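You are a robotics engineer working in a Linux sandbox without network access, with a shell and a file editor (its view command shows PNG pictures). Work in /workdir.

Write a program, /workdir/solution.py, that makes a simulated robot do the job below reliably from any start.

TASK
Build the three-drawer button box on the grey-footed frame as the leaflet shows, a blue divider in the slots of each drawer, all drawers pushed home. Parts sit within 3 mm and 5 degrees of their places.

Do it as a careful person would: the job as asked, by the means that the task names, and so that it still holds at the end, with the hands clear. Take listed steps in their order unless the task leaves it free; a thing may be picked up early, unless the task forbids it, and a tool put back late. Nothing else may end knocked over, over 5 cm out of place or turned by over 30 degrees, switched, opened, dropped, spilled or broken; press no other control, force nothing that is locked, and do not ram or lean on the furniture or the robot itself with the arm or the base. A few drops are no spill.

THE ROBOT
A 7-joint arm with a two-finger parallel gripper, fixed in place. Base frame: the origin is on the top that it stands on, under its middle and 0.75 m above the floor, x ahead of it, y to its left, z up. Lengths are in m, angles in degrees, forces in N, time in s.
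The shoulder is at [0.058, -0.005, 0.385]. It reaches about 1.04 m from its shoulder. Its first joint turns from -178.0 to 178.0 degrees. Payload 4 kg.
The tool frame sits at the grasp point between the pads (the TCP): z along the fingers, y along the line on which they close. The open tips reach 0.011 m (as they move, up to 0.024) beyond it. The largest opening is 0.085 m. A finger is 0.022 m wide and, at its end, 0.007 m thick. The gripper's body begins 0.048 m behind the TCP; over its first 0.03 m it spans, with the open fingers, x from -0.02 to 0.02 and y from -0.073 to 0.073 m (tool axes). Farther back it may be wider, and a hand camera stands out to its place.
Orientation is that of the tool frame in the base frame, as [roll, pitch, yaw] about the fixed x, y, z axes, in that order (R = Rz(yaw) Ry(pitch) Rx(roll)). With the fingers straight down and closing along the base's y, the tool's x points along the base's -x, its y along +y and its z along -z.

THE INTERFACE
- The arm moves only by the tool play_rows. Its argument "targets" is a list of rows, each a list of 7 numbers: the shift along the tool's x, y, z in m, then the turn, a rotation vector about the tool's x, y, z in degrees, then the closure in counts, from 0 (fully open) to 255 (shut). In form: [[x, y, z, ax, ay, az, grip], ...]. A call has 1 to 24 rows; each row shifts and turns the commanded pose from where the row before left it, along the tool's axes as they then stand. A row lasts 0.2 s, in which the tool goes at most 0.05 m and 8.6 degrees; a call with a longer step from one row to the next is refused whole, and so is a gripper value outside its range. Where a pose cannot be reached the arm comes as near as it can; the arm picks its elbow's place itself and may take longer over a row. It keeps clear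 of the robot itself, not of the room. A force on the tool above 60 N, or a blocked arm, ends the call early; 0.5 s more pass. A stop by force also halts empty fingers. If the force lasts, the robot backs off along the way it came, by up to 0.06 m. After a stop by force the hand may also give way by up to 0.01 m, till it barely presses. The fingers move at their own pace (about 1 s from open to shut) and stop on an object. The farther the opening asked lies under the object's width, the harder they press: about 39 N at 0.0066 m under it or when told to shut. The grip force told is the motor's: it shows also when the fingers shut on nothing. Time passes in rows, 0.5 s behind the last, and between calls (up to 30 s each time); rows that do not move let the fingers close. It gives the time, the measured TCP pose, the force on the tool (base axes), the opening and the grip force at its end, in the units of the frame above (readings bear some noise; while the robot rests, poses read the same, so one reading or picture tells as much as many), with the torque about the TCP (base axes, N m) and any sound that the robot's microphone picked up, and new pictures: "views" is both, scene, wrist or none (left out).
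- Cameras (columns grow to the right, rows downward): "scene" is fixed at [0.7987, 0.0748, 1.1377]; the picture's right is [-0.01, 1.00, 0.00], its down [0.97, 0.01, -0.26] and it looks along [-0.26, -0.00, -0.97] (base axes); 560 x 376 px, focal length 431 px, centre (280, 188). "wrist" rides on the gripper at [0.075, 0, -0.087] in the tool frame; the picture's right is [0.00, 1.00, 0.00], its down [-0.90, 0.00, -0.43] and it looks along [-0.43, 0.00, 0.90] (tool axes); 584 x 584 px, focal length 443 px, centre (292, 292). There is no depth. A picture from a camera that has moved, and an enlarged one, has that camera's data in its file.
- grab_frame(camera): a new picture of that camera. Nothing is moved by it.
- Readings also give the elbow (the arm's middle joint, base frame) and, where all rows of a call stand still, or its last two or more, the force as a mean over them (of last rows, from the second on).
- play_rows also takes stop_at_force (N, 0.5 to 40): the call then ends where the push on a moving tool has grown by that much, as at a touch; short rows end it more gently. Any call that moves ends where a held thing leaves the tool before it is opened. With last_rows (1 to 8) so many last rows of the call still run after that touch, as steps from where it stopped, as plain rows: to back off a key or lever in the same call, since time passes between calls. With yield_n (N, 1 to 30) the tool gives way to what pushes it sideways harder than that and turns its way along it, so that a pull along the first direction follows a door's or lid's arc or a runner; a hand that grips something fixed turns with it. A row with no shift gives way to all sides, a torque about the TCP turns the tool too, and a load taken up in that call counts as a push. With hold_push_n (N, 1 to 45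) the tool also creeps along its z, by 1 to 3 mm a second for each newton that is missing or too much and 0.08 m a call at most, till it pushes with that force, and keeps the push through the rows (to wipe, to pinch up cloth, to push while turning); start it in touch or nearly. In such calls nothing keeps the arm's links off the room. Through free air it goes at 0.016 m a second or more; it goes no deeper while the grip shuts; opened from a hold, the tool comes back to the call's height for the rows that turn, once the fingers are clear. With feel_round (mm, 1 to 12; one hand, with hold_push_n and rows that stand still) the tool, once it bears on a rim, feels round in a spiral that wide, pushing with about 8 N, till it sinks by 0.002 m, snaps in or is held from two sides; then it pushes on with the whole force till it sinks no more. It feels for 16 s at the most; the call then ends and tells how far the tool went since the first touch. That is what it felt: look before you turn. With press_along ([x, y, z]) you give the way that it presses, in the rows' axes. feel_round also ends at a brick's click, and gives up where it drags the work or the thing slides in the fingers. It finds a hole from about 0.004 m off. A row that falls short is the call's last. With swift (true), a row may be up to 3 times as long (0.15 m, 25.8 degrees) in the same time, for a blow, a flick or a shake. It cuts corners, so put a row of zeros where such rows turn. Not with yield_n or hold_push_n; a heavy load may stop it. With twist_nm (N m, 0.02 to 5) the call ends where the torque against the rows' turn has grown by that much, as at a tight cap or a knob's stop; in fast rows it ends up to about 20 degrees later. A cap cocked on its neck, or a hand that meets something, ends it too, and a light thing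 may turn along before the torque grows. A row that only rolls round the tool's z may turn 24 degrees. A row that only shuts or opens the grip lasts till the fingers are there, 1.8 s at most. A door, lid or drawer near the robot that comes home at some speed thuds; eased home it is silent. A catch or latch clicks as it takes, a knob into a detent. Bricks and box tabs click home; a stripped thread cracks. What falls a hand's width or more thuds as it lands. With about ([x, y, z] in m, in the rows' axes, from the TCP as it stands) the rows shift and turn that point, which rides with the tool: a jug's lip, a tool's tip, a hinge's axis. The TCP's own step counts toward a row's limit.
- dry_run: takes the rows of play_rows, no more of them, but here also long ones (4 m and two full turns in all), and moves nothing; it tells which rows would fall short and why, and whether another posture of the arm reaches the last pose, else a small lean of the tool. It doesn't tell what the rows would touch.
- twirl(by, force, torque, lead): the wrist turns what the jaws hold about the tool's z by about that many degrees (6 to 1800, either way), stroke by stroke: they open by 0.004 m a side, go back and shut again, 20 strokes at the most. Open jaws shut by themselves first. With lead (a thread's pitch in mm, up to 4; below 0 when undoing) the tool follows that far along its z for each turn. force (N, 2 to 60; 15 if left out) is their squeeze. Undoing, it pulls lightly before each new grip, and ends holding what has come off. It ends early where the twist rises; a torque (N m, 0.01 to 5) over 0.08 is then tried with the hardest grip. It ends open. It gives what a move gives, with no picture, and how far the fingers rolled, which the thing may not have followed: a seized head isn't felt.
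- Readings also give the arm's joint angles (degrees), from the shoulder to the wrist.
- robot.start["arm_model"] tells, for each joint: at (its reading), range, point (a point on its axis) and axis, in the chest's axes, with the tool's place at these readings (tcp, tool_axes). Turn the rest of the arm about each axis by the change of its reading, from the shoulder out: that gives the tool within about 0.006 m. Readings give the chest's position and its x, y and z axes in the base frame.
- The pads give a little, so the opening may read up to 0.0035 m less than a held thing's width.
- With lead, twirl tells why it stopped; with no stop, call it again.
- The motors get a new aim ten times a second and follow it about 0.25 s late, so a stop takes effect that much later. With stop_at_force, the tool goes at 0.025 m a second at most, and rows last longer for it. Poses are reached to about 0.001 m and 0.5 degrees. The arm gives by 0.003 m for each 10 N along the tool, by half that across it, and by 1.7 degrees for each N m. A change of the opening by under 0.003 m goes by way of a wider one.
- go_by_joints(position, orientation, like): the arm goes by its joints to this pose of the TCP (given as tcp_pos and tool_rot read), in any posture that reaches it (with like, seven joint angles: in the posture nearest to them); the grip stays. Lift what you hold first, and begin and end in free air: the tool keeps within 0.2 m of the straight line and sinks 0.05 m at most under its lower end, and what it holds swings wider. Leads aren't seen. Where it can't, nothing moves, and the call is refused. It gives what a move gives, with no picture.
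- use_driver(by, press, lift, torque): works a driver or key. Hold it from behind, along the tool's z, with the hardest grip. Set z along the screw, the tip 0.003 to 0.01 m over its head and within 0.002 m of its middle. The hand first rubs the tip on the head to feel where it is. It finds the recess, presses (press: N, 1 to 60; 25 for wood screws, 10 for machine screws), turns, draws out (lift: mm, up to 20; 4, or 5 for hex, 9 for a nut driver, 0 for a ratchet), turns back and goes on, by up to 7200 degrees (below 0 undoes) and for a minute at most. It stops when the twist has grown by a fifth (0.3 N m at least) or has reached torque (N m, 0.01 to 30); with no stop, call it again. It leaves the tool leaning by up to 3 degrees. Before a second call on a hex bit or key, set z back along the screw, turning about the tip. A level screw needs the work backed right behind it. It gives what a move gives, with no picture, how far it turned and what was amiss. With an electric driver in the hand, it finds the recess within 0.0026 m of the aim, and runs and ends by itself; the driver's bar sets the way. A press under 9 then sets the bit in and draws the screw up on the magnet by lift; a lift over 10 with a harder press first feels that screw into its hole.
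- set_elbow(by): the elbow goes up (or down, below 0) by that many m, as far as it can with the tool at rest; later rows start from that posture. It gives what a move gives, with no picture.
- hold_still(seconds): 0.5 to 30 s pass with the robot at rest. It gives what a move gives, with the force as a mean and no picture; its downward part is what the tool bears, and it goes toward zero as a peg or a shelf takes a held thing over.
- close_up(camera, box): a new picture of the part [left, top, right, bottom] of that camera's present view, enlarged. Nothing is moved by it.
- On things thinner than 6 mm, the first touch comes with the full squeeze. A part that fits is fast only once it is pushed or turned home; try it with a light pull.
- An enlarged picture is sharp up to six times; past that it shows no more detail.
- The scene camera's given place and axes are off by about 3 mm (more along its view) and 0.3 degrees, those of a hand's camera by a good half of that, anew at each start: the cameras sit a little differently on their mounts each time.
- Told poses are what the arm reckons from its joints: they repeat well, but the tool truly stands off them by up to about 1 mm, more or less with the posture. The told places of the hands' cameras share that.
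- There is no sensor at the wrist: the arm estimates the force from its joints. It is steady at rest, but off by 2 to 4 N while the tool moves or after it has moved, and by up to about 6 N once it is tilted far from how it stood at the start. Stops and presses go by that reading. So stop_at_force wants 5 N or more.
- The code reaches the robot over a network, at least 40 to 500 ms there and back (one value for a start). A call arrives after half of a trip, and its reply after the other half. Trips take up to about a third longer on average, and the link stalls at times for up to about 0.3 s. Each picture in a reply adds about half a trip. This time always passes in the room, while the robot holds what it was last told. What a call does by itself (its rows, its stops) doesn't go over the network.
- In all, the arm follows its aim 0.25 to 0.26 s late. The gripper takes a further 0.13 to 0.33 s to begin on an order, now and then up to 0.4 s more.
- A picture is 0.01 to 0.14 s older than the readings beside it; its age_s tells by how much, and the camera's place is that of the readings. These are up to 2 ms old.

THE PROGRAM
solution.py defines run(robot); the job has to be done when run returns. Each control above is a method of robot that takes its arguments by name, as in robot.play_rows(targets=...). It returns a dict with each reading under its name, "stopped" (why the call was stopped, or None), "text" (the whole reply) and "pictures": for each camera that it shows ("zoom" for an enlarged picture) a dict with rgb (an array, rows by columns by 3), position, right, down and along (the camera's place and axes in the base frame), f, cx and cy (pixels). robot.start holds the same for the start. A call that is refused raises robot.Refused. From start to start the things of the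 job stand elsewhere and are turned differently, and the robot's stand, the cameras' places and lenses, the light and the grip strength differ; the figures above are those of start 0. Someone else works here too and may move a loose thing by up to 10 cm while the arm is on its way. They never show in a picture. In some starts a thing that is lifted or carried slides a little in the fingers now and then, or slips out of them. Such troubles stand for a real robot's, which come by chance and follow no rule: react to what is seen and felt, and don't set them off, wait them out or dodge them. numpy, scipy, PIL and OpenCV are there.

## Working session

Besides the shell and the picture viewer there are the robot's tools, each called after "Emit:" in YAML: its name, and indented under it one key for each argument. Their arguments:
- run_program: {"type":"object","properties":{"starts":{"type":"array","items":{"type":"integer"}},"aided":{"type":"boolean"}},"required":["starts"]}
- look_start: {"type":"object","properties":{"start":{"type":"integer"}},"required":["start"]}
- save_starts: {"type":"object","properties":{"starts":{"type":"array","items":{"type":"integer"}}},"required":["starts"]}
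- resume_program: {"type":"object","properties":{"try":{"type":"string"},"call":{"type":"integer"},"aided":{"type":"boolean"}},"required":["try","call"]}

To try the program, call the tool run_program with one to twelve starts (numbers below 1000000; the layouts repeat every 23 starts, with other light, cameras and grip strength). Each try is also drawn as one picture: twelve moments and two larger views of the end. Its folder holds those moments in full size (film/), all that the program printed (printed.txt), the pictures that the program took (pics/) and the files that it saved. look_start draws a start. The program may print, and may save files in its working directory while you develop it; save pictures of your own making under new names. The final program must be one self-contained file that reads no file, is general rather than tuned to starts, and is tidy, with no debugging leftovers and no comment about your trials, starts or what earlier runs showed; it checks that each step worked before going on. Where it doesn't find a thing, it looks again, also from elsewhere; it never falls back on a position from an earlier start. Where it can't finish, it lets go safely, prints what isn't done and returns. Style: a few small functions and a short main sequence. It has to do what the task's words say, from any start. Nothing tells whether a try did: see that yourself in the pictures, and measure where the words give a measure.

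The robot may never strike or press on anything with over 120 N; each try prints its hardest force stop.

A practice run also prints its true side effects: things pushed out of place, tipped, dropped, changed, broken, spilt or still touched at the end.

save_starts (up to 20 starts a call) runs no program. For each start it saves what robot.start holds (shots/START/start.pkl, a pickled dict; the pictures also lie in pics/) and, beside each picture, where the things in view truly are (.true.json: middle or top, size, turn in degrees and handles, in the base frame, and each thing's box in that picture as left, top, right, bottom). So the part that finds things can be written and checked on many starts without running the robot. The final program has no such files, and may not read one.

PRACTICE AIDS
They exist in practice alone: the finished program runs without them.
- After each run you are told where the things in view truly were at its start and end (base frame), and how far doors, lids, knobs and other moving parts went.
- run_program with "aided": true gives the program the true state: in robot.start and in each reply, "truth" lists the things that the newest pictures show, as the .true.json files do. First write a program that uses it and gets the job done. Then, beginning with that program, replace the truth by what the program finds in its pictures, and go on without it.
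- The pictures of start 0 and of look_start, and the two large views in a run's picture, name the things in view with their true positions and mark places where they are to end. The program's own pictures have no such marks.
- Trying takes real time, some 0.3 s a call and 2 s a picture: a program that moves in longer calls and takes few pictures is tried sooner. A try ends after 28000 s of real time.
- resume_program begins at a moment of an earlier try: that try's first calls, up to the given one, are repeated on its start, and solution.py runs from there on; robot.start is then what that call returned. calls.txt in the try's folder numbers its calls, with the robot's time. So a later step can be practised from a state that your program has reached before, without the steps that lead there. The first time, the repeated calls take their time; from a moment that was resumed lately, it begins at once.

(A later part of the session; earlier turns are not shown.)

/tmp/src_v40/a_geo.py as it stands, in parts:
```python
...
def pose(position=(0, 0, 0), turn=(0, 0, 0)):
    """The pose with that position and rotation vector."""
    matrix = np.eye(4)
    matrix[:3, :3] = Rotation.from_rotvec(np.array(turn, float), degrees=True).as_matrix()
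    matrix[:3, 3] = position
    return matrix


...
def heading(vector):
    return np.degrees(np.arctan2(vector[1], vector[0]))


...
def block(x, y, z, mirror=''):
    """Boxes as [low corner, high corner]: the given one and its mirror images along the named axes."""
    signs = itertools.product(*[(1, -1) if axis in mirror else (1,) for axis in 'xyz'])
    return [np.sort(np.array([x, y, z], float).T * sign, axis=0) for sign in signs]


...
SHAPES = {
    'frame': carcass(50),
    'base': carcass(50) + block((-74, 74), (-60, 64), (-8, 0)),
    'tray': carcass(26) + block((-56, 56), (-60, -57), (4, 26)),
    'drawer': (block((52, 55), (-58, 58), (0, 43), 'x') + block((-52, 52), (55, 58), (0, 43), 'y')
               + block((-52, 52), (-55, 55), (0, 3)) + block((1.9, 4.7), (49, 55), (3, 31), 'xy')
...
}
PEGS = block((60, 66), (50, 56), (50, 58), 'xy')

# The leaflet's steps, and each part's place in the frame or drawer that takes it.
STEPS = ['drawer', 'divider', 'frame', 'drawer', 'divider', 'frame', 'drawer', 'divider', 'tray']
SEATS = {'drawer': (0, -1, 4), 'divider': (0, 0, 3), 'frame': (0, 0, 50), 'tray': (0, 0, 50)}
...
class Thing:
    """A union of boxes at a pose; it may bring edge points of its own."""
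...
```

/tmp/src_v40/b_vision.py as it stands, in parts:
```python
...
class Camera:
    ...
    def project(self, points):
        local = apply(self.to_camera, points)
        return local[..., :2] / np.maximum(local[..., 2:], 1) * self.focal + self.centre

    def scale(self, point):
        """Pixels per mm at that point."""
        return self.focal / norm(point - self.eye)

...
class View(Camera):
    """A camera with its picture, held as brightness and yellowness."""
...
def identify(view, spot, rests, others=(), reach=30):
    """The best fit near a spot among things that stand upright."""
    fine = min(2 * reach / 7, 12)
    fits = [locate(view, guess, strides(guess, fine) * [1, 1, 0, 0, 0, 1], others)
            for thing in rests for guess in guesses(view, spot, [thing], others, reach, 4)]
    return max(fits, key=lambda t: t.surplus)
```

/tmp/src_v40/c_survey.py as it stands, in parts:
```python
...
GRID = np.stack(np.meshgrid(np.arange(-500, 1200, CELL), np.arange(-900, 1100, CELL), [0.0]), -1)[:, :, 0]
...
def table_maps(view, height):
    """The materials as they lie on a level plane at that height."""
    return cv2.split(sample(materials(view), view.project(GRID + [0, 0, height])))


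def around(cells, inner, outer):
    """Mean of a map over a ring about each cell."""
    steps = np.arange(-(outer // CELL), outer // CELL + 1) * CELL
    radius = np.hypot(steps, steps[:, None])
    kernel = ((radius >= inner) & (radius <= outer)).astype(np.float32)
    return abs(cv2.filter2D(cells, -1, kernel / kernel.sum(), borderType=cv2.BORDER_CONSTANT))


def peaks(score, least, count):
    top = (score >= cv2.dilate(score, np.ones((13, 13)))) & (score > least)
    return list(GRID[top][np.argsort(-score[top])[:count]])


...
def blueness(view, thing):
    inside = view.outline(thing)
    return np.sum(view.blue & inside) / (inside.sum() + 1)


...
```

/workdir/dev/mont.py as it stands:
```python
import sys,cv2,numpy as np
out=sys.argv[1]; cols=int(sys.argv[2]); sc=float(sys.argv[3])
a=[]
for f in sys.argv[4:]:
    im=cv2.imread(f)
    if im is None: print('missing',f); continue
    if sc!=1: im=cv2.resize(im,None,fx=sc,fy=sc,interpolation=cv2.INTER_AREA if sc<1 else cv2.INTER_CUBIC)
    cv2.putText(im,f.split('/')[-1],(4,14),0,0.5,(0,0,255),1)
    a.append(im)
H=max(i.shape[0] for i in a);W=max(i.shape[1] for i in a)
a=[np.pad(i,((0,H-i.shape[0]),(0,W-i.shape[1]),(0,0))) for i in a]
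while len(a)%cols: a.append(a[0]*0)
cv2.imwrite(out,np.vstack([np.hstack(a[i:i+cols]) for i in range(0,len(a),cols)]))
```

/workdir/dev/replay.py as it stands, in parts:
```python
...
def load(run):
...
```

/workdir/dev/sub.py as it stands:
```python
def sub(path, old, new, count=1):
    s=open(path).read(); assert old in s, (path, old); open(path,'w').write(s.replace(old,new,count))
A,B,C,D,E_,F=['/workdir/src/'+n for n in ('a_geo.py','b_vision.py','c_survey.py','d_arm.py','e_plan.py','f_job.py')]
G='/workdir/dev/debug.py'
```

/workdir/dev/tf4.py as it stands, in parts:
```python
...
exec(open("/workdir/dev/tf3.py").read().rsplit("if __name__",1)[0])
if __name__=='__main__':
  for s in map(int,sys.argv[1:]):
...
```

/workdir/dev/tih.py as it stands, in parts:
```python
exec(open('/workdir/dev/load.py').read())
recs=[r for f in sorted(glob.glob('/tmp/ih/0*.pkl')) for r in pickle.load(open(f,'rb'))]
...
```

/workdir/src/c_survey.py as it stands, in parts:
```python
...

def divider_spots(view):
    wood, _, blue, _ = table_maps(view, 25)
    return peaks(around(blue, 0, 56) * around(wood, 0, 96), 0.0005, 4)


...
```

View /tmp/m139.png

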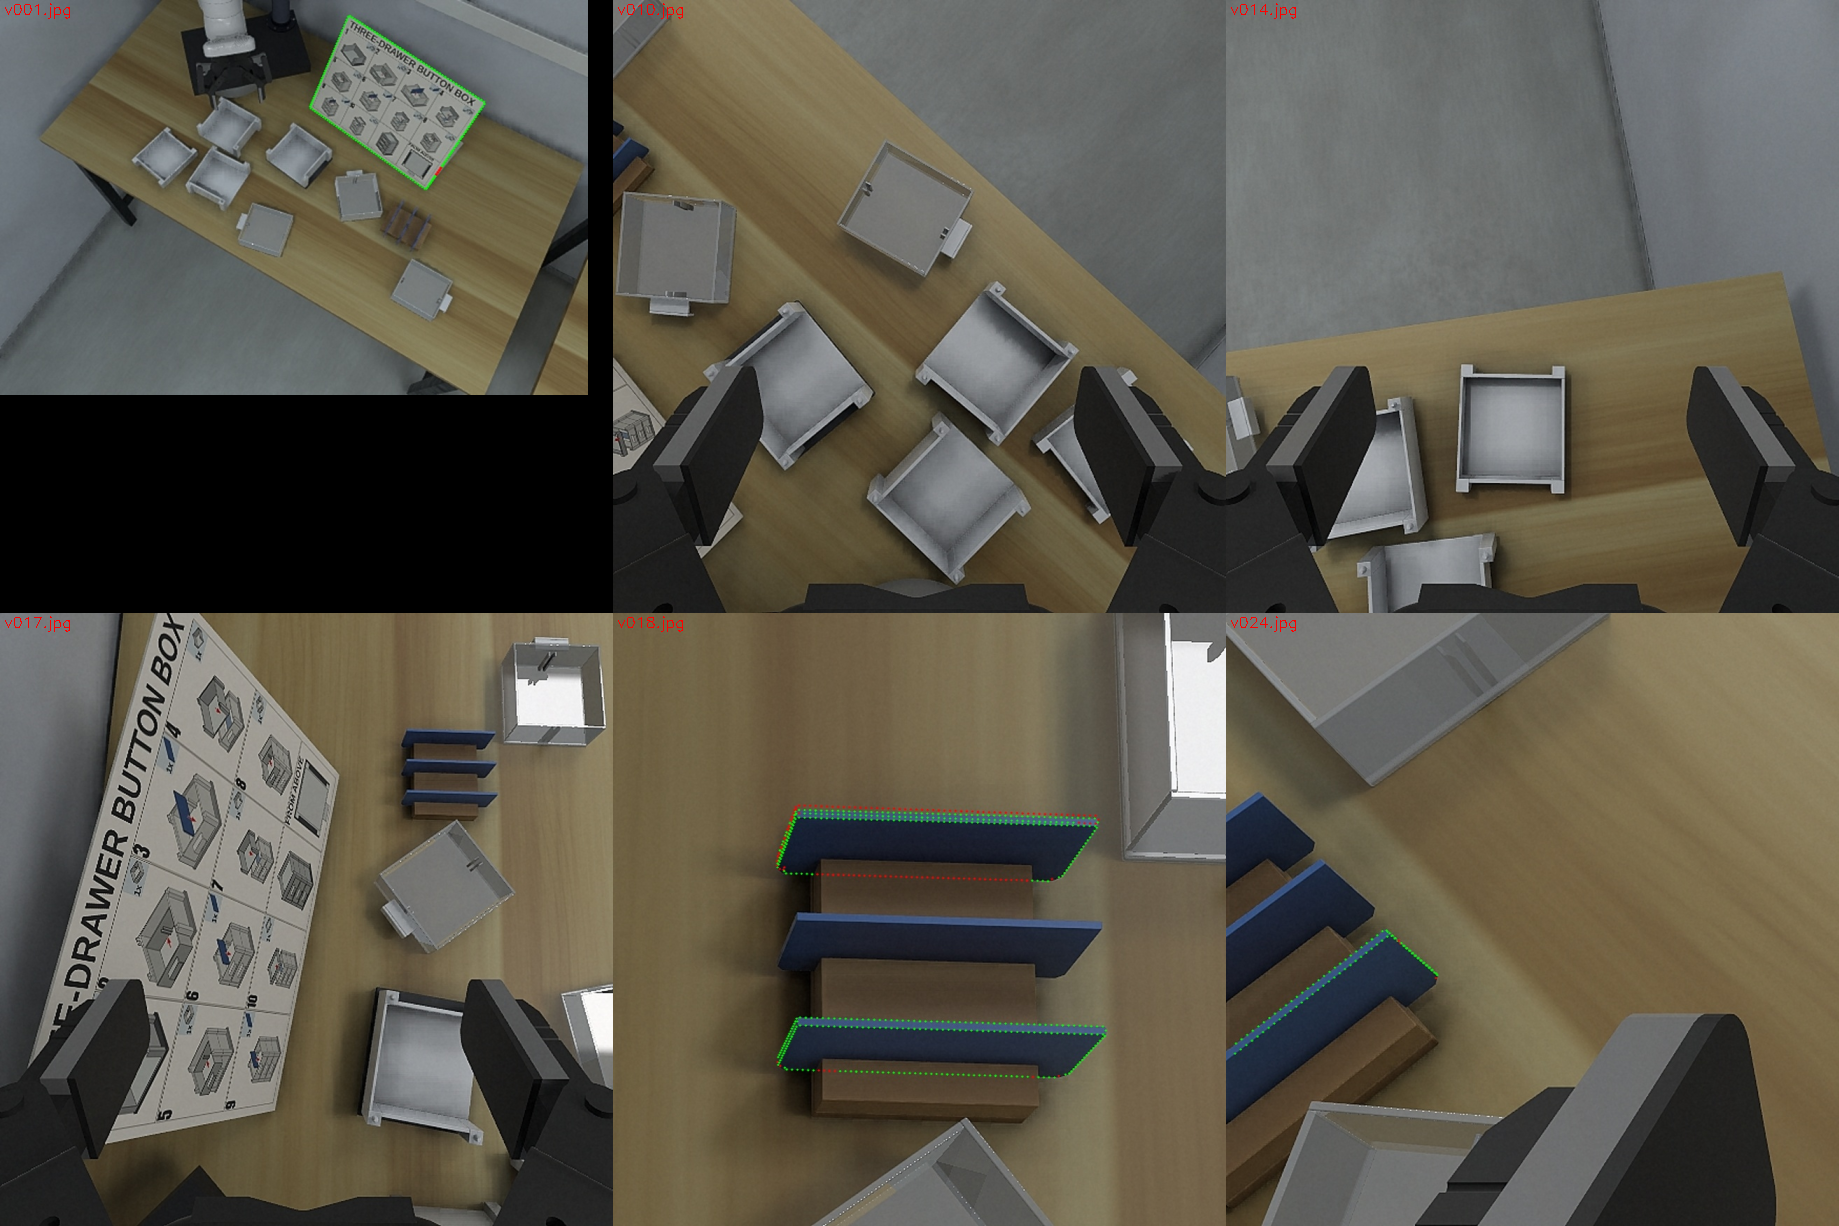

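```bash
cd /workdir; for d in runs/040_* runs/042_* runs/03[4578]_*; do n=$(awk '/ fetch /{exit} / park /{c++} END{print c+0}' $d/printed.txt); t=$(grep -m1 " fetch " $d/printed.txt | cut -c1-14); echo -n "$(basename $d):$n:$t | "; done; echo; ls shots | wc -l; ls shots | tr '\n' ' '; ls shots/5; cat dev/load.py
```

```text
040_start31:1:[   8.1 c11] f | 040_start32:1:[  10.1 c11] f | 040_start33:1:[  13.3 c15] f | 040_start34:1:[   9.0 c11] f | 040_start35:1:[  34.8 c18] f | 040_start36:1:[  10.7 c11] f | 040_start37:1:[   6.4 c11] f | 040_start38:1:[   9.9 c11] f | 040_start39:1:[   8.7 c11] f | 040_start40:1:[   9.2 c11] f | 040_start41:1:[   8.7 c11] f | 040_start42:1:[  10.0 c11] f | 042_start44:1:[   9.7 c11] f | 042_start45:1:[   7.4 c11] f | 042_start46:1:[  10.6 c11] f | 042_start47:1:[  11.0 c15] f | 042_start51:4:[  62.3 c33] f | 042_start54:1:[   9.4 c11] f | 034_start10:1:[  10.7 c11] f | 034_start12:1:[   9.6 c11] f | 034_start13:1:[  10.0 c11] f | 034_start19:1:[  10.0 c11] f | 035_start23:1:[   9.5 c11] f | 035_start24:1:[   9.4 c11] f | 035_start25:1:[  10.5 c11] f | 035_start26:1:[   9.9 c11] f | 035_start27:1:[   9.6 c11] f | 035_start28:1:[  10.0 c12] f | 035_start29:1:[   9.9 c11] f | 035_start30:1:[  34.1 c18] f | 037_start3:0:[ 263.0 c5] fe | 038_start3:0: | 
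40
0 1 10 11 12 13 14 15 16 17 18 19 2 20 21 22 23 24 25 26 27 28 29 3 30 31 32 33 34 35 36 37 38 39 4 5 6 7 8 9 pics
start.pkl
import glob,pickle,json,time,sys
for _f in sorted(glob.glob('/workdir/src/*.py')): exec(compile(open(_f).read(),_f,'exec'))
np.set_printoptions(suppress=True,precision=1,linewidth=200)
KN={'grey-footed drawer frame':'base','white drawer frame':'frame','white top tray':'tray','frosted drawer':'drawer','blue divider':'divider'}
```

```bash
cd /workdir; ls runs | wc -l; df -h . | tail -1; ls shots/5 shots/pics | head -12; cat runs/042_start51/pics/003_scene.json | head -30; ls runs/042_start51/pics | head -8; python3 -c "
import json,glob
f=sorted(glob.glob('shots/pics/*.true.json'))[0]; print(f); print(str(json.load(open(f)))[:900])"
```

```text
120
/dev/vda        252G   17G   65G  20% /
shots/5:
pics
start.pkl
000_scene.json
000_scene.png
000_wrist.json
000_wrist.png
004_scene.json
004_scene.png
005_zoom.json
005_zoom.pngls: cannot access 'shots/pics': No such file or directory
cat: runs/042_start51/pics/003_scene.json: No such file or directory
Traceback (most recent call last):
  File "<string>", line 3, in <module>
    f=sorted(glob.glob('shots/pics/*.true.json'))[0]; print(f); print(str(json.load(open(f)))[:900])
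      ~~~~~~~~~~~~~~~~~~~~~~~~~~~~~~~~~~~~~~~~~~~^^^
IndexError: list index out of range
```

```bash
cd /workdir; ls shots/5/pics; cat runs/042_start51/pics/004_scene.json | tr -d ' \n'; echo; python3 -c "
import json,glob
f=sorted(glob.glob('shots/5/pics/*.true.json'))[0]; print(f); print(str(json.load(open(f)))[:1200])"; ls runs/*/pics/004_scene.png | wc -l
```

```text
000_scene.json
000_scene.png
000_scene.true.json
000_wrist.json
000_wrist.png
000_wrist.true.json
{"position":[1.0382,-0.065,1.3882],"right":[0.2419,0.9703,0.0],"down":[0.8917,-0.2223,-0.3943],"along":[-0.3826,0.0954,-0.919],"f":516.5,"cx":280.0,"cy":188.0,"age_s":0.104}
shots/5/pics/000_scene.true.json
{'time_s': 0.0, 'things': [{'name': 'grey-footed drawer frame', 'centre': [0.36, 0.121, 0.033], 'size': [0.148, 0.124, 0.066], 'yaw': 37.0, 'tilt': 0, 'foot_top_z': [0.0, 0.066], 'box': [231, 86, 284, 145]}, {'name': 'white drawer frame', 'centre': [0.221, -0.052, 0.029], 'size': [0.14, 0.12, 0.058], 'yaw': 43.0, 'tilt': 0, 'foot_top_z': [0.0, 0.058], 'box': [126, 97, 189, 152]}, {'name': 'white drawer frame', 'centre': [0.373, -0.113, 0.029], 'size': [0.14, 0.12, 0.058], 'yaw': 137.0, 'tilt': 0, 'foot_top_z': [0.0, 0.058], 'box': [157, 156, 192, 218]}, {'name': 'white top tray', 'centre': [0.266, -0.25, 0.013], 'size': [0.14, 0.12, 0.026], 'yaw': 126.0, 'tilt': 0, 'foot_top_z': [0.0, 0.026], 'box': [81, 163, 145, 229]}, {'name': 'frosted drawer', 'centre': [0.512, 0.248, 0.022], 'size': [0.11, 0.134, 0.043], 'yaw': -98.0, 'tilt': 0, 'foot_top_z': [0.0, 0.043], 'box': [302, 90, 368, 158]}, {'name': 'blue divider', 'centre': [0.606, 0.32, 0.025], 'size': [0.003, 0.109, 0.038], 'yaw': 45.0, 'tilt': 0, 'foot_top_z': [0.006, 0.044], 'box': [378, 103, 384, 150]}, {'name': 'frosted drawer', 'centre': [0.548,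 -0.028, 0.022], 'size': [0.11, 0.134, 0.043], 'yaw': -33.0, 'tilt': 0, 'foot_top
100
```

```bash
cd /workdir; cat > dev/tr1.py <<'E'
exec(open('/workdir/dev/load.py').read())
from PIL import Image
import os
def truths():
    T={}
    for s in range(40):
        for f in glob.glob(f'/workdir/shots/{s}/pics/*.true.json'):
            for t in json.load(open(f))['things']:
                T.setdefault(s%23,{})[tuple(t['centre'])]=t
    return T
TR=truths()
def pic(f):
    j=json.load(open(f.replace('.png','.json'))); j['rgb']=np.array(Image.open(f).convert('RGB')); return j
def mkview(p,levels=None):
    w=pose(1000*np.array(p['position'])); w[:3,:3]=Rotation.from_matrix(np.array([p['right'],p['down'],p['along']]).T).as_matrix()
    return View(p,w,[],levels)
def cases():
    seen={}
    for f in sorted(glob.glob('/workdir/runs/*/pics/004_scene.png')):
        d=os.path.dirname(f); s=int(d.split('start')[1].split('/')[0])
        if os.path.exists(d+'/005_zoom.png'): seen[s]=d
    return sorted(seen.items())
def rack_of(s):
    d=[t for t in TR[s%23].values() if 'divider' in t['name']]
    return 1000*np.mean([t['centre'] for t in d],0)*(1,1,0), d[0]['yaw'], len(d)
def boxes_of(s): return [1000*np.array(t['centre'])*(1,1,0) for t in TR[s%23].values() if t['name'] not in ('blue divider','leaflet')]
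if __name__=='__main__':
  for s,d in cases():
    lv=mkview(pic(d+'/000_scene.png')).levels; v=mkview(pic(d+'/004_scene.png'),lv)
    r,yaw,n=rack_of(s); bx=boxes_of(s)
    wood,grey,blue,edges=table_maps(v,25)
    out=[]
    for name,sc,least in (('old',around(blue,0,56)*around(wood,0,96),0.0005),
                    ('edge',around(edges,0,48)*around(wood,64,96)**2,0.0),
                    ('both',around(edges*(0.02+blue),0,48)*around(wood,64,96)**2,0.0)):
        p=[q for q in peaks(sc,least,30) if all(norm(q-b)>60 for b in bx)]
        k=[i for i,q in enumerate(p) if norm(q-r)<45]
        val=lambda q: sc.flat[norm(GRID-q,axis=2).argmin()]
        out.append(f"{name} rank {k[0]} off {norm(p[k[0]]-r):.0f} v {val(p[k[0]]):.4f} oth {max([val(q) for i,q in enumerate(p) if i not in k],default=0):.4f}" if k else f'{name} MISSED')
    print(s,n,' | '.join(out))
E
python3 dev/tr1.py
```

```text
0 3 old rank 0 off 6 v 0.0011 oth 0.0000 | edge rank 0 off 19 v 0.4176 oth 0.2634 | both rank 0 off 19 v 0.0087 oth 0.0053
2 3 old rank 0 off 4 v 0.0091 oth 0.0000 | edge rank 0 off 6 v 0.5020 oth 0.3802 | both rank 0 off 11 v 0.0160 oth 0.0076
3 3 old rank 0 off 4 v 0.0157 oth 0.0085 | edge rank 0 off 10 v 0.4860 oth 0.3477 | both rank 0 off 10 v 0.0208 oth 0.0070
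4 3 old rank 0 off 10 v 0.0260 oth 0.0015 | edge rank 0 off 10 v 0.4777 oth 0.3266 | both rank 0 off 8 v 0.0264 oth 0.0065
5 3 old rank 0 off 16 v 0.0292 oth 0.0009 | edge rank 0 off 15 v 0.4926 oth 0.3310 | both rank 0 off 15 v 0.0292 oth 0.0066
6 3 old rank 0 off 16 v 0.0164 oth 0.0012 | edge rank 0 off 15 v 0.4765 oth 0.3571 | both rank 0 off 15 v 0.0205 oth 0.0071
7 3 old rank 1 off 26 v 0.0018 oth 0.0082 | edge rank 0 off 9 v 0.5130 oth 0.3467 | both rank 0 off 17 v 0.0116 oth 0.0069
8 3 old rank 0 off 9 v 0.0716 oth 0.0094 | edge rank 0 off 9 v 0.4889 oth 0.3698 | both rank 0 off 9 v 0.0695 oth 0.0074
9 3 old rank 1 off 15 v 0.0095 oth 0.0104 | edge rank 0 off 9 v 0.4955 oth 0.3946 | both rank 0 off 15 v 0.0165 oth 0.0079
10 3 old rank 0 off 8 v 0.0172 oth 0.0011 | edge rank 0 off 8 v 0.4871 oth 0.3433 | both rank 0 off 12 v 0.0211 oth 0.0069
11 3 old rank 0 off 5 v 0.0177 oth 0.0038 | edge rank 0 off 6 v 0.4747 oth 0.3344 | both rank 0 off 6 v 0.0219 oth 0.0067
12 3 old rank 0 off 15 v 0.0070 oth 0.0011 | edge rank 0 off 11 v 0.4482 oth 0.2986 | both rank 0 off 11 v 0.0137 oth 0.0060
13 3 old rank 0 off 2 v 0.0085 oth 0.0021 | edge rank 0 off 12 v 0.4708 oth 0.3568 | both rank 0 off 12 v 0.0147 oth 0.0071
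14 3 old rank 1 off 17 v 0.0018 oth 0.0035 | edge rank 0 off 1 v 0.4409 oth 0.3830 | both rank 0 off 1 v 0.0099 oth 0.0077
15 4 old rank 0 off 15 v 0.0144 oth 0.0000 | edge rank 0 off 15 v 0.4848 oth 0.3257 | both rank 0 off 9 v 0.0190 oth 0.0065
16 3 old rank 0 off 9 v 0.0409 oth 0.0064 | edge rank 0 off 9 v 0.4790 oth 0.3121 | both rank 0 off 9 v 0.0386 oth 0.0062
17 3 old rank 0 off 11 v 0.0336 oth 0.0072 | edge rank 0 off 11 v 0.5122 oth 0.3505 | both rank 0 off 11 v 0.0346 oth 0.0070
18 3 old rank 0 off 17 v 0.0384 oth 0.0000 | edge MISSED | both rank 0 off 11 v 0.0283 oth 0.0089
19 3 old rank 0 off 15 v 0.0197 oth 0.0008 | edge rank 0 off 18 v 0.4848 oth 0.3449 | both rank 0 off 18 v 0.0232 oth 0.0069
20 3 old rank 0 off 17 v 0.0067 oth 0.0037 | edge rank 0 off 11 v 0.4797 oth 0.2943 | both rank 0 off 11 v 0.0140 oth 0.0059
21 3 old rank 0 off 18 v 0.0180 oth 0.0076 | edge rank 0 off 13 v 0.3701 oth 0.3020 | both rank 0 off 9 v 0.0175 oth 0.0060
22 3 old rank 0 off 15 v 0.0504 oth 0.0112 | edge rank 0 off 7 v 0.5178 oth 0.3425 | both rank 0 off 7 v 0.0484 oth 0.0069
23 3 old rank 0 off 14 v 0.0031 oth 0.0006 | edge rank 0 off 8 v 0.4430 oth 0.3721 | both rank 0 off 8 v 0.0097 oth 0.0074
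24 3 old rank 0 off 30 v 0.0038 oth 0.0000 | edge rank 0 off 22 v 0.4279 oth 0.2605 | both rank 0 off 30 v 0.0112 oth 0.0052
25 3 old rank 0 off 11 v 0.0082 oth 0.0000 | edge rank 0 off 12 v 0.4731 oth 0.3142 | both rank 0 off 12 v 0.0149 oth 0.0063
26 3 old rank 0 off 5 v 0.0357 oth 0.0000 | edge rank 0 off 10 v 0.4858 oth 0.3007 | both rank 0 off 11 v 0.0337 oth 0.0060
27 3 old rank 0 off 15 v 0.0236 oth 0.0000 | edge rank 0 off 15 v 0.5075 oth 0.3420 | both rank 0 off 15 v 0.0261 oth 0.0068
28 3 old rank 0 off 8 v 0.0164 oth 0.0014 | edge rank 0 off 15 v 0.4451 oth 0.3400 | both rank 0 off 15 v 0.0190 oth 0.0068
29 3 old rank 0 off 2 v 0.0055 oth 0.0012 | edge rank 0 off 9 v 0.4375 oth 0.3065 | both rank 0 off 8 v 0.0123 oth 0.0061
30 3 old rank 0 off 17 v 0.0333 oth 0.0106 | edge rank 0 off 19 v 0.5096 oth 0.3047 | both rank 0 off 19 v 0.0336 oth 0.0061
31 3 old rank 0 off 18 v 0.0351 oth 0.0159 | edge rank 0 off 11 v 0.5168 oth 0.3495 | both rank 0 off 11 v 0.0365 oth 0.0111
32 3 old rank 0 off 21 v 0.0145 oth 0.0082 | edge rank 0 off 9 v 0.4968 oth 0.3262 | both rank 0 off 21 v 0.0197 oth 0.0065
34 3 old rank 0 off 12 v 0.0530 oth 0.0086 | edge rank 0 off 12 v 0.5379 oth 0.3638 | both rank 0 off 12 v 0.0539 oth 0.0073
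35 3 old rank 0 off 11 v 0.0368 oth 0.0038 | edge rank 0 off 7 v 0.4974 oth 0.3412 | both rank 0 off 7 v 0.0371 oth 0.0068
36 3 old rank 0 off 9 v 0.0155 oth 0.0015 | edge rank 0 off 15 v 0.4613 oth 0.3596 | both rank 0 off 15 v 0.0193 oth 0.0072
37 3 old rank 0 off 8 v 0.0108 oth 0.0076 | edge rank 0 off 1 v 0.4595 oth 0.4025 | both rank 0 off 1 v 0.0164 oth 0.0080
38 4 old rank 0 off 15 v 0.0057 oth 0.0000 | edge rank 0 off 13 v 0.4524 oth 0.2686 | both rank 0 off 13 v 0.0131 oth 0.0054
39 3 old rank 0 off 2 v 0.0448 oth 0.0064 | edge rank 0 off 2 v 0.4874 oth 0.3174 | both rank 0 off 2 v 0.0421 oth 0.0063
40 3 old rank 0 off 6 v 0.0352 oth 0.0140 | edge rank 0 off 2 v 0.5107 oth 0.3410 | both rank 0 off 2 v 0.0371 oth 0.0092
41 3 old rank 0 off 18 v 0.0681 oth 0.0007 | edge rank 1 off 42 v 0.3197 oth 0.3949 | both rank 0 off 12 v 0.0392 oth 0.0079
42 3 old rank 0 off 18 v 0.0050 oth 0.0015 | edge rank 0 off 8 v 0.4941 oth 0.3318 | both rank 0 off 8 v 0.0134 oth 0.0066
43 3 old rank 0 off 8 v 0.0296 oth 0.0105 | edge rank 0 off 8 v 0.5228 oth 0.3712 | both rank 0 off 8 v 0.0329 oth 0.0074
44 3 old rank 0 off 7 v 0.0412 oth 0.0101 | edge rank 6 off 7 v 0.2601 oth 0.3268 | both rank 0 off 7 v 0.0257 oth 0.0073
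45 3 old rank 0 off 7 v 0.0317 oth 0.0105 | edge rank 0 off 11 v 0.5207 oth 0.3222 | both rank 0 off 7 v 0.0344 oth 0.0064
46 3 old rank 0 off 16 v 0.0844 oth 0.0006 | edge rank 0 off 19 v 0.3296 oth 0.3217 | both rank 0 off 19 v 0.0565 oth 0.0064
48 3 old rank 0 off 4 v 0.0829 oth 0.0014 | edge rank 0 off 11 v 0.4277 oth 0.3712 | both rank 0 off 4 v 0.0609 oth 0.0074
49 3 old rank 0 off 11 v 0.0437 oth 0.0100 | edge rank 0 off 10 v 0.4961 oth 0.3803 | both rank 0 off 10 v 0.0407 oth 0.0076
50 3 old rank 0 off 17 v 0.0085 oth 0.0015 | edge rank 0 off 15 v 0.4648 oth 0.3075 | both rank 0 off 15 v 0.0150 oth 0.0061
51 3 old MISSED | edge rank 0 off 16 v 0.4419 oth 0.3915 | both rank 0 off 16 v 0.0091 oth 0.0078
52 3 old rank 0 off 2 v 0.0210 oth 0.0010 | edge rank 0 off 2 v 0.4945 oth 0.3564 | both rank 0 off 2 v 0.0242 oth 0.0071
53 3 old rank 1 off 11 v 0.0026 oth 0.0085 | edge rank 0 off 9 v 0.5020 oth 0.3909 | both rank 0 off 9 v 0.0118 oth 0.0078
54 3 old rank 0 off 11 v 0.0429 oth 0.0087 | edge rank 0 off 11 v 0.5249 oth 0.3597 | both rank 0 off 11 v 0.0440 oth 0.0072
```

```bash
cd /workdir; cat > /tmp/e1.py <<'E'
exec(open('/workdir/dev/sub.py').read())
sub(A, '''PEGS = block((60, 66), (50, 56), (50, 58), 'xy')
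''', '''PEGS = block((60, 66), (50, 56), (50, 58), 'xy')
SLOTS = [(x, 0, 6) for x in (-40, 0, 40)]       # the dividers' places in the rack
SHAPES['full rack'] = SHAPES['rack'] + [box + slot for slot in SLOTS for box in SHAPES['divider']]
''')
sub(C, '''def divider_spots(view):
''', '''def rack_spots(view):
    wood, _, blue, edges = table_maps(view, 25)
    return peaks(around(edges * (blue + 0.02), 0, 48) * around(wood, 64, 96) ** 2, 0.006, 8)


def divider_spots(view):
''')
E
python3 /tmp/e1.py
cat > dev/tr2.py <<'E'
__name__='x'
exec(open('/workdir/dev/tr1.py').read())
par=int(sys.argv[1])
for s,d in cases()[par::2]:
    lv=mkview(pic(d+'/000_scene.png')).levels; v=mkview(pic(d+'/004_scene.png'),lv)
    r,yaw,n=rack_of(s); bx=boxes_of(s)
    spots=rack_spots(v); spot=min(spots,key=lambda q:norm(q-r))
    rank=[i for i,q in enumerate(spots) if q is spot][0]
    for f in sorted(glob.glob(d+'/0[01]?_zoom.png')):
        z=mkview(pic(f),lv)
        if norm(z.eye-v.eye)>1: continue
        if norm((z.project(r+(0,0,25))-z.size/2)/z.scale(r))<50:
            t0=time.time(); fit=identify(z,spot,[Thing('full rack',pose())],(),reach=36)
            bl=[blueness(z,Thing('divider',fit.pose@pose(sl))) for sl in SLOTS]
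            print(s,os.path.basename(f),f'rank {rank} share {fit.share:.2f} sur {fit.surplus:.0f} n {fit.count} off {fit.pose[:3,3]-r} yaw {(heading(fit.pose[:3,0])-yaw+90)%180-90:.1f} blue {np.round(bl,2).tolist()} {time.time()-t0:.1f}s',flush=True)
            break
    else: print(s,'no zoom')
E
(OMP_NUM_THREADS=1 python3 dev/tr2.py 0 > /tmp/o0.txt &  OMP_NUM_THREADS=1 python3 dev/tr2.py 1 > /tmp/o1.txt; wait); sort -n /tmp/o0.txt /tmp/o1.txt
```

```text
0 014_zoom.png rank 0 share 0.90 sur 246 n 558 off [1.3 0.5 4. ] yaw -0.2 blue [0.64, 0.77, 0.89] 0.3s
2 014_zoom.png rank 0 share 0.96 sur 240 n 477 off [-0.3 -4.3  0.2] yaw -0.0 blue [0.4, 0.35, 0.35] 0.3s
3 014_zoom.png rank 0 share 0.97 sur 244 n 473 off [ 0.8  0.5 -3.4] yaw -0.3 blue [0.35, 0.31, 0.34] 0.3s
4 014_zoom.png rank 0 share 0.98 sur 248 n 473 off [-1.2  0.6  2.4] yaw -0.2 blue [0.36, 0.32, 0.41] 0.3s
5 019_zoom.png rank 0 share 0.98 sur 247 n 473 off [-4.2  4.3  6.2] yaw -0.0 blue [0.37, 0.31, 0.38] 0.3s
6 014_zoom.png rank 0 share 0.96 sur 237 n 478 off [2.5 6.5 1.6] yaw 0.1 blue [0.34, 0.37, 0.43] 0.3s
7 014_zoom.png rank 0 share 0.90 sur 214 n 482 off [-1.   6.7  2.7] yaw -0.2 blue [0.43, 0.49, 0.54] 0.3s
8 014_zoom.png rank 0 share 0.93 sur 202 n 422 off [-2.9  1.4  1.4] yaw 0.2 blue [0.73, 0.73, 0.74] 0.3s
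9 015_zoom.png rank 0 share 0.97 sur 243 n 477 off [2.9 6.8 4.7] yaw -0.1 blue [0.32, 0.33, 0.38] 0.3s
10 014_zoom.png rank 0 share 0.97 sur 245 n 478 off [ 3.8 -0.5  2.5] yaw -0.3 blue [0.33, 0.33, 0.38] 0.3s
11 014_zoom.png rank 0 share 0.97 sur 243 n 477 off [ 6.5  4.2 -0.9] yaw -0.0 blue [0.36, 0.33, 0.38] 0.3s
12 013_zoom.png rank 0 share 0.93 sur 251 n 534 off [2.7 5.  1.1] yaw -0.1 blue [0.78, 0.58, 0.49] 0.3s
13 013_zoom.png rank 0 share 0.96 sur 234 n 478 off [ 2.  -1.8 -0.4] yaw -0.0 blue [0.35, 0.37, 0.44] 0.3s
14 015_zoom.png rank 0 share 0.86 sur 250 n 614 off [-3.5 -1.9 -1.9] yaw -0.3 blue [0.54, 0.7, 0.92] 0.3s
15 014_zoom.png rank 0 share 0.97 sur 239 n 475 off [-12.7 -12.   -2. ] yaw -0.1 blue [0.35, 0.36, 0.41] 0.3s
16 014_zoom.png rank 0 share 0.96 sur 235 n 463 off [-2.7  2.  -3.5] yaw -0.4 blue [0.66, 0.45, 0.69] 0.3s
17 013_zoom.png rank 0 share 0.96 sur 239 n 469 off [-1.4 -2.2  2. ] yaw -0.0 blue [0.53, 0.35, 0.55] 0.3s
18 013_zoom.png rank 0 share 0.89 sur 200 n 463 off [ 1.6 12.1 -3.7] yaw -0.1 blue [0.72, 0.72, 0.73] 0.3s
19 014_zoom.png rank 0 share 0.98 sur 249 n 473 off [3.4 6.2 0.2] yaw -0.3 blue [0.34, 0.29, 0.35] 0.3s
20 014_zoom.png rank 0 share 0.83 sur 193 n 507 off [-1.1  2.4  1.4] yaw -0.3 blue [0.46, 0.55, 0.65] 0.3s
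21 014_zoom.png rank 0 share 0.97 sur 247 n 475 off [-6.5  2.   0.2] yaw -0.2 blue [0.38, 0.33, 0.38] 0.3s
22 014_zoom.png rank 0 share 0.96 sur 230 n 458 off [3.3 3.7 5.8] yaw 0.1 blue [0.72, 0.61, 0.7] 0.3s
23 013_zoom.png rank 0 share 0.90 sur 211 n 482 off [3.2 9.8 0.4] yaw 0.0 blue [0.42, 0.46, 0.57] 0.3s
24 013_zoom.png rank 0 share 0.92 sur 247 n 533 off [9.6 4.7 1.9] yaw 0.2 blue [0.49, 0.58, 0.77] 0.3s
25 014_zoom.png rank 0 share 0.88 sur 202 n 485 off [2.3 3.8 1.4] yaw -0.1 blue [0.65, 0.51, 0.43] 0.3s
26 014_zoom.png rank 0 share 0.96 sur 235 n 470 off [-6.1 -2.5  5.2] yaw 0.1 blue [0.46, 0.34, 0.46] 0.3s
27 014_zoom.png rank 0 share 0.98 sur 248 n 473 off [0.4 9.1 1. ] yaw 0.3 blue [0.36, 0.32, 0.38] 0.3s
28 015_zoom.png rank 0 share 0.98 sur 249 n 475 off [-0.6  1.2  0.6] yaw -0.1 blue [0.31, 0.31, 0.36] 0.3s
29 014_zoom.png rank 0 share 0.86 sur 225 n 558 off [-1.3 -3.2  0.9] yaw 0.0 blue [0.79, 0.67, 0.53] 0.3s
30 no zoom
31 014_zoom.png rank 0 share 0.97 sur 239 n 465 off [-6.8 -0.1  1.5] yaw -0.0 blue [0.68, 0.47, 0.66] 0.3s
32 014_zoom.png rank 0 share 0.96 sur 237 n 475 off [-0.7  7.9 -1.1] yaw 0.1 blue [0.38, 0.34, 0.34] 0.3s
34 014_zoom.png rank 0 share 0.95 sur 227 n 454 off [-4.   2.1 -1.4] yaw 0.1 blue [0.73, 0.71, 0.73] 0.3s
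35 no zoom
36 014_zoom.png rank 0 share 0.96 sur 239 n 478 off [-4.9  5.4  0.1] yaw 0.2 blue [0.37, 0.39, 0.46] 0.3s
37 014_zoom.png rank 0 share 0.98 sur 244 n 473 off [ 2.9 -1.2 -1.3] yaw -0.3 blue [0.36, 0.31, 0.37] 0.3s
38 014_zoom.png rank 0 share 0.88 sur 248 n 584 off [-10.8 -11.    4.6] yaw 0.2 blue [0.84, 0.63, 0.53] 0.3s
39 014_zoom.png rank 0 share 0.96 sur 234 n 460 off [ 5.7  3.3 -5. ] yaw -0.1 blue [0.7, 0.54, 0.68] 0.3s
40 014_zoom.png rank 0 share 0.97 sur 240 n 465 off [3.9 4.2 0.7] yaw 0.1 blue [0.66, 0.41, 0.64] 0.3s
41 014_zoom.png rank 0 share 0.95 sur 211 n 432 off [-0.8 -6.9  2.8] yaw -0.3 blue [0.74, 0.73, 0.75] 0.3s
42 014_zoom.png rank 0 share 0.87 sur 211 n 507 off [-5.1 -3.5 -2. ] yaw 0.1 blue [0.45, 0.5, 0.61] 0.3s
43 014_zoom.png rank 0 share 0.97 sur 243 n 469 off [-8.2 -6.3  1.8] yaw 0.0 blue [0.54, 0.36, 0.57] 0.3s
44 014_zoom.png rank 0 share 0.91 sur 212 n 464 off [-0.3 -1.6  2.6] yaw -0.1 blue [0.72, 0.72, 0.65] 0.3s
45 014_zoom.png rank 0 share 0.98 sur 245 n 469 off [ 4.3  4.3 -2.4] yaw -0.2 blue [0.42, 0.32, 0.48] 0.3s
46 014_zoom.png rank 0 share 0.87 sur 177 n 419 off [-3.3  3.2  2.8] yaw -0.2 blue [0.7, 0.72, 0.74] 0.2s
48 014_zoom.png rank 0 share 0.94 sur 209 n 431 off [-2.7  2.5 -1.3] yaw 0.3 blue [0.75, 0.74, 0.73] 0.2s
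49 014_zoom.png rank 0 share 0.95 sur 230 n 460 off [-2.6  1.7  1.1] yaw 0.3 blue [0.7, 0.56, 0.71] 0.3s
50 014_zoom.png rank 0 share 0.95 sur 236 n 481 off [ 1.5  2.  -0.2] yaw -0.1 blue [0.37, 0.41, 0.48] 0.3s
51 no zoom
52 014_zoom.png rank 0 share 0.97 sur 246 n 475 off [ 0.3 -4.8 -3.9] yaw -0.1 blue [0.36, 0.32, 0.35] 0.3s
53 016_zoom.png rank 0 share 0.95 sur 236 n 481 off [-1.5  1.2  2.2] yaw 0.1 blue [0.5, 0.43, 0.4] 0.3s
54 014_zoom.png rank 0 share 0.93 sur 216 n 459 off [-0.  -1.   1.3] yaw 0.1 blue [0.72, 0.61, 0.7] 0.2s
```

```bash
cd /workdir; for d in runs/040_start35 runs/035_start30 runs/040_start33 runs/042_start47; do echo == $d; awk '/ fetch /{exit} {print}' $d/printed.txt | cut -c1-170 | tail -n +3; done
```

```text
== runs/040_start35
[   0.0 c0] park (0, 25)
[   8.9 c3]    v1 find_leaflet leaflet share 1.00 n 148 d [-2.8  3.9  5.8] [0.07, 0.88, -1.99] [145.2 469.4   3.1] yaw 97.83 tilt 0.23,-28.58
[   8.9 c4]    v2 identify tray share 0.97 surplus 214 blue 0.00 n 409 [ 431.3 -109.3   -0.6] yaw 117.15 tilt -0.16,0.24
[   8.9 c5]    v3 identify frame share 0.96 surplus 215 blue 0.00 n 451 [396.4 100.7   0. ] yaw 178.52 tilt 0.10,0.09
[   8.9 c5]    v3 identify frame share 0.96 surplus 215 blue 0.00 n 451 [396.4 100.7   0. ] yaw 178.52 tilt 0.10,0.09
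[   8.9 c6]    v4 identify 0 share 0.98 surplus 284 blue 0.00 n 541 [404.6 297.3   9.1] yaw 99.10 tilt -0.01,0.19
[   8.9 c6]    v4 identify 0 share 0.98 surplus 284 blue 0.00 n 541 [404.6 297.3   9.1] yaw 99.10 tilt -0.01,0.19
[   8.9 c7]    v5 identify drawer share 0.98 surplus 218 blue 0.00 n 449 [413.5 694.3  -0.1] yaw 154.36 tilt 0.09,-0.16
[   8.9 c8]    v6 identify drawer share 0.98 surplus 222 blue 0.00 n 462 [426.7 475.2  -0.2] yaw 177.02 tilt 0.39,-0.16
[   8.9 c9]    v7 identify drawer share 0.97 surplus 228 blue 0.00 n 465 [248.7 486.8  -0.6] yaw 90.21 tilt 0.11,0.30
[   8.9 c10]    v8 identify 0 share 0.81 surplus 49 blue 0.00 n 186 [206.   79.9   6.7] yaw 101.91 tilt 0.07,-0.02
[   8.9 c10]    v8 identify 0 share 0.81 surplus 49 blue 0.00 n 186 [206.   79.9   6.7] yaw 101.91 tilt 0.07,-0.02
[   8.9 c11]    v9 identify 0 share 0.47 surplus 6 blue 0.01 n 523 [ 95.7 310.4  10.3] yaw 8.15 tilt 0.05,0.21
[   8.9 c11]    v9 identify 0 share 0.43 surplus -12 blue 0.01 n 523 [ 94.5 310.3   8.7] yaw 8.52 tilt 0.12,0.64
[   8.9 c12]    v10 identify tray share 0.36 surplus -33 blue 0.00 n 406 [ 78.2 605.5  -0.5] yaw 84.62 tilt -0.02,-0.04
[   8.9 c13]    v11 identify drawer share 0.45 surplus 3 blue 0.00 n 126 [ 37.4 -96.9  -0. ] yaw -89.89 tilt -0.01,-0.02
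[   8.9 c14]    v12 identify 0 share 0.46 surplus 8 blue 0.01 n 384 [ 17.1 153.6   7.8] yaw -179.86 tilt -0.00,0.25
[   8.9 c14]    v12 identify 0 share 0.47 surplus 9 blue 0.01 n 384 [ 17.2 153.6   7.9] yaw -179.86 tilt -0.01,0.23
[   8.9 c15]    v13 identify tray share 0.36 surplus -33 blue 0.00 n 400 [ 613.8 -219.3   -0.3] yaw 0.10 tilt 0.01,-0.26
[   8.9 c16]    v14 identify divider share 0.84 surplus 80 blue 0.56 n 217 [253.5 687.    5.9] yaw 90.18 tilt 0.13,0.03
[   8.9 c16]    v14 identify divider share 0.94 surplus 84 blue 0.35 n 217 [253.7 646.9   6.1] yaw -89.80 tilt -0.10,-0.03
[   8.9 c16]    v14 identify divider share 0.85 surplus 81 blue 0.56 n 217 [253.8 606.8   6.3] yaw -89.81 tilt -0.14,-0.06
[  34.8 c18]    v16 identify frame share 0.85 surplus 152 blue 0.00 n 431 [200.2  79.1  -0.7] yaw 101.68 tilt -0.11,0.10
[  34.8 c18]    v16 identify frame share 0.81 surplus 133 blue 0.00 n 431 [200.3  79.1  -0.4] yaw 101.68 tilt -0.09,-0.01
== runs/035_start30
[   0.0 c0] park (0, 25)
[  10.2 c3]    v1 find_leaflet leaflet share 1.00 n 126 d [ 8.6 -1.7  2.4] [0.06, -1.01, 1.36] [355.6 455.    2.9] yaw 41.68 tilt 0.19,-28.60
[  10.2 c4]    v2 identify tray share 0.99 surplus 218 blue 0.00 n 409 [ 113.8 -218.8   -2.3] yaw 84.91 tilt 0.10,0.09
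[  10.2 c5]    v3 identify drawer share 0.99 surplus 239 blue 0.00 n 475 [764.7 403.8   2.5] yaw -27.15 tilt 0.03,0.40
[  10.2 c6]    v4 identify 0 share 0.98 surplus 212 blue 0.00 n 402 [441.4  42.8   8.6] yaw -118.20 tilt -0.13,0.05
[  10.2 c6]    v4 identify 0 share 0.98 surplus 212 blue 0.00 n 402 [441.4  42.8   8.6] yaw -118.20 tilt -0.13,0.05
[  10.2 c7]    v5 identify drawer share 0.93 surplus 216 blue 0.00 n 473 [395.8 295.4   0.7] yaw 54.07 tilt 0.53,0.29
[  10.2 c8]    v6 identify frame share 0.96 surplus 140 blue 0.00 n 278 [285.6 158.7  -0.6] yaw -83.99 tilt -0.26,0.13
[  10.2 c8]    v6 identify 0 share 0.81 surplus 119 blue 0.00 n 372 [286.1 158.2   1.9] yaw -84.03 tilt -0.26,0.19
[  10.2 c9]    v7 identify drawer share 0.95 surplus 232 blue 0.00 n 496 [623.9 186.    1.7] yaw 82.36 tilt 0.35,-0.13
[  10.2 c10]    v8 identify frame share 1.00 surplus 122 blue 0.00 n 228 [ 311.  -117.9   -0.1] yaw 127.75 tilt 0.12,-0.01
[  10.2 c10]    v8 identify frame share 1.00 surplus 122 blue 0.00 n 228 [ 311.  -117.9   -0.1] yaw 127.75 tilt 0.12,-0.02
[  10.2 c11]    v9 identify drawer share 0.46 surplus 5 blue 0.01 n 495 [216.1 377.9   0.7] yaw 132.43 tilt -0.02,0.25
[  10.2 c12]    v10 identify tray share 0.64 surplus -8 blue 0.01 n 385 [ 12.6 177.1  -0.2] yaw 159.72 tilt 0.05,-0.03
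[  10.2 c13]    v11 identify frame share 0.37 surplus -27 blue 0.00 n 393 [433.1 585.8   0.6] yaw -156.49 tilt 0.31,0.08
[  10.2 c13]    v11 identify 0 share 0.36 surplus -43 blue 0.00 n 549 [433. 584.   7.] yaw 23.56 tilt 0.17,0.04
[  10.2 c14]    v12 identify frame share 0.57 surplus -9 blue 0.03 n 216 [-94.2 173.7  -0.1] yaw -90.85 tilt -0.06,0.02
[  10.2 c14]    v12 identify 0 share 0.55 surplus -10 blue 0.03 n 299 [-92.2 168.9   8.1] yaw -89.54 tilt 0.09,-0.10
[  10.2 c15]    v13 identify 0 share 0.49 surplus -7 blue 0.00 n 41 [178.7 -42.9   8. ] yaw 12.14 tilt 0.00,0.00
[  10.2 c15]    v13 identify 0 share 0.53 surplus -0 blue 0.00 n 88 [161.3 -54.8   8. ] yaw 12.50 tilt 0.01,0.00
[  10.2 c16]    v14 identify divider share 0.83 surplus 76 blue 0.46 n 217 [595.  456.3   6.4] yaw -134.79 tilt -0.13,-0.03
[  10.2 c16]    v14 identify divider share 0.78 surplus 70 blue 0.38 n 217 [538.5 399.3   6.5] yaw 45.21 tilt 0.12,0.04
[  10.2 c16]    v14 identify divider share 0.77 surplus 78 blue 0.32 n 217 [566.7 427.8   6.7] yaw -134.79 tilt -0.08,-0.07
[  34.1 c18]    v16 identify frame share 0.92 surplus 114 blue 0.00 n 243 [282.9 152.5  -1.6] yaw -84.36 tilt -0.11,0.06
[  34.1 c18]    v16 identify frame share 0.92 surplus 113 blue 0.00 n 243 [282.9 152.5  -1.6] yaw -84.36 tilt -0.11,0.06
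== runs/040_start33
[   0.0 c0] park (0, 25)
[   1.1 c2] REFUSED go_by_joints it found no way there; nothing moved
[  13.3 c7]    v1 find_leaflet leaflet share 1.00 n 154 d [ 4.8 -6.2 -4.1] [-0.04, -0.81, 1.27] [474.4 340.4  -0.5] yaw 46.51 tilt 0.07,-28.68
[  13.3 c8]    v2 identify tray share 0.99 surplus 219 blue 0.00 n 410 [ 132.8 -313.5   -3.4] yaw 73.20 tilt -0.30,-0.16
[  13.3 c9]    v3 identify drawer share 0.92 surplus 202 blue 0.00 n 455 [738.8 212.6  -5. ] yaw -52.76 tilt 0.14,0.05
[  13.3 c10]    v4 identify frame share 0.94 surplus 211 blue 0.00 n 440 [ 450.4 -130.1   -2.6] yaw 54.33 tilt -0.16,0.06
[  13.3 c10]    v4 identify frame share 0.94 surplus 211 blue 0.00 n 440 [ 450.4 -130.1   -2.6] yaw 54.34 tilt -0.16,0.06
[  13.3 c11]    v5 identify 0 share 0.82 surplus 193 blue 0.00 n 548 [388.4  87.2   3. ] yaw 17.82 tilt 0.05,-0.13
[  13.3 c11]    v5 identify 0 share 0.81 surplus 193 blue 0.00 n 548 [388.4  87.3   2.9] yaw 17.82 tilt 0.05,-0.13
[  13.3 c12]    v6 identify drawer share 0.95 surplus 213 blue 0.00 n 462 [573.3  -9.7  -3.8] yaw -159.70 tilt -0.02,0.15
[  13.3 c13]    v7 identify frame share 0.94 surplus 208 blue 0.00 n 439 [248.8 -56.9  -3.8] yaw 61.67 tilt -0.13,0.00
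[  13.3 c13]    v7 identify frame share 0.94 surplus 208 blue 0.00 n 439 [248.8 -56.9  -3.8] yaw 61.67 tilt -0.13,0.00
[  13.3 c14]    v8 identify drawer share 0.95 surplus 213 blue 0.00 n 456 [496.  223.5  -5.6] yaw 39.53 tilt -0.00,-0.17
[  13.3 c15]    v9 identify divider share 0.87 surplus 80 blue 0.44 n 217 [642.6 339.6   4.7] yaw 44.83 tilt 0.07,-0.23
[  13.3 c15]    v9 identify divider share 0.81 surplus 79 blue 0.67 n 217 [614.4 311.5   4.8] yaw 44.82 tilt 0.10,-0.18
[  13.3 c15]    v9 identify divider share 0.81 surplus 76 blue 0.68 n 217 [670.8 367.9   4.3] yaw -135.22 tilt -0.14,0.27
== runs/042_start47
[   0.0 c0] park (0, 25)
[   1.4 c2] REFUSED go_by_joints it found no way there; nothing moved
[  11.0 c7]    v1 find_leaflet leaflet share 0.97 n 241 d [-3.8  5.9  0.3] [0.21, -0.52, 0.59] [606.4 229.2  -2.7] yaw 5.77 tilt 0.16,-28.47
[  11.0 c8]    v2 identify tray share 0.97 surplus 202 blue 0.00 n 404 [ 208.8 -117.4    0.2] yaw -70.94 tilt -0.21,0.04
[  11.0 c9]    v3 identify frame share 0.88 surplus 184 blue 0.00 n 444 [ 400.4 -142.4    3. ] yaw 79.14 tilt 0.17,-0.00
[  11.0 c9]    v3 identify frame share 0.88 surplus 184 blue 0.00 n 444 [ 400.3 -142.4    2.8] yaw 79.17 tilt 0.15,0.02
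[  11.0 c10]    v4 identify drawer share 0.94 surplus 229 blue 0.00 n 485 [902.6 -52.1   3.8] yaw 72.01 tilt 0.43,-0.06
[  11.0 c11]    v5 identify drawer share 0.95 surplus 209 blue 0.00 n 453 [607.5  10.7   1.8] yaw 175.29 tilt 0.11,-0.47
[  11.0 c12]    v6 identify frame share 0.96 surplus 208 blue 0.00 n 435 [241.3 145.1   2.4] yaw -21.94 tilt 0.20,0.29
[  11.0 c12]    v6 identify frame share 0.96 surplus 208 blue 0.00 n 435 [241.3 145.1   2.5] yaw -21.94 tilt 0.22,0.29
[  11.0 c13]    v7 identify 0 share 0.88 surplus 216 blue 0.00 n 544 [439.   58.8   9.2] yaw 72.68 tilt 0.34,0.17
[  11.0 c13]    v7 identify 0 share 0.88 surplus 216 blue 0.00 n 544 [439.   58.8   9.2] yaw 72.68 tilt 0.34,0.17
[  11.0 c14]    v8 identify drawer share 0.96 surplus 229 blue 0.00 n 481 [ 624.9 -157.6    2.7] yaw 81.54 tilt 0.26,0.10
[  11.0 c15]    v9 identify divider share 0.83 surplus 82 blue 0.48 n 217 [706.1  55.2   6.3] yaw 0.09 tilt -0.01,0.05
[  11.0 c15]    v9 identify divider share 0.94 surplus 108 blue 0.62 n 218 [746.   55.6   6.1] yaw -179.89 tilt 0.41,-0.03
[  11.0 c15]    v9 identify divider share 0.69 surplus 53 blue 0.70 n 218 [786.3  55.8   5.9] yaw -179.87 tilt 0.09,-0.01
```

```bash
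cd /workdir; python3 dev/mont.py /tmp/m140.png 3 0.6 runs/040_start35/v001.jpg runs/040_start35/v008.jpg runs/040_start35/v004.jpg runs/035_start30/v001.jpg runs/035_start30/v006.jpg runs/035_start30/v004.jpg
```

```text
(no output)
```

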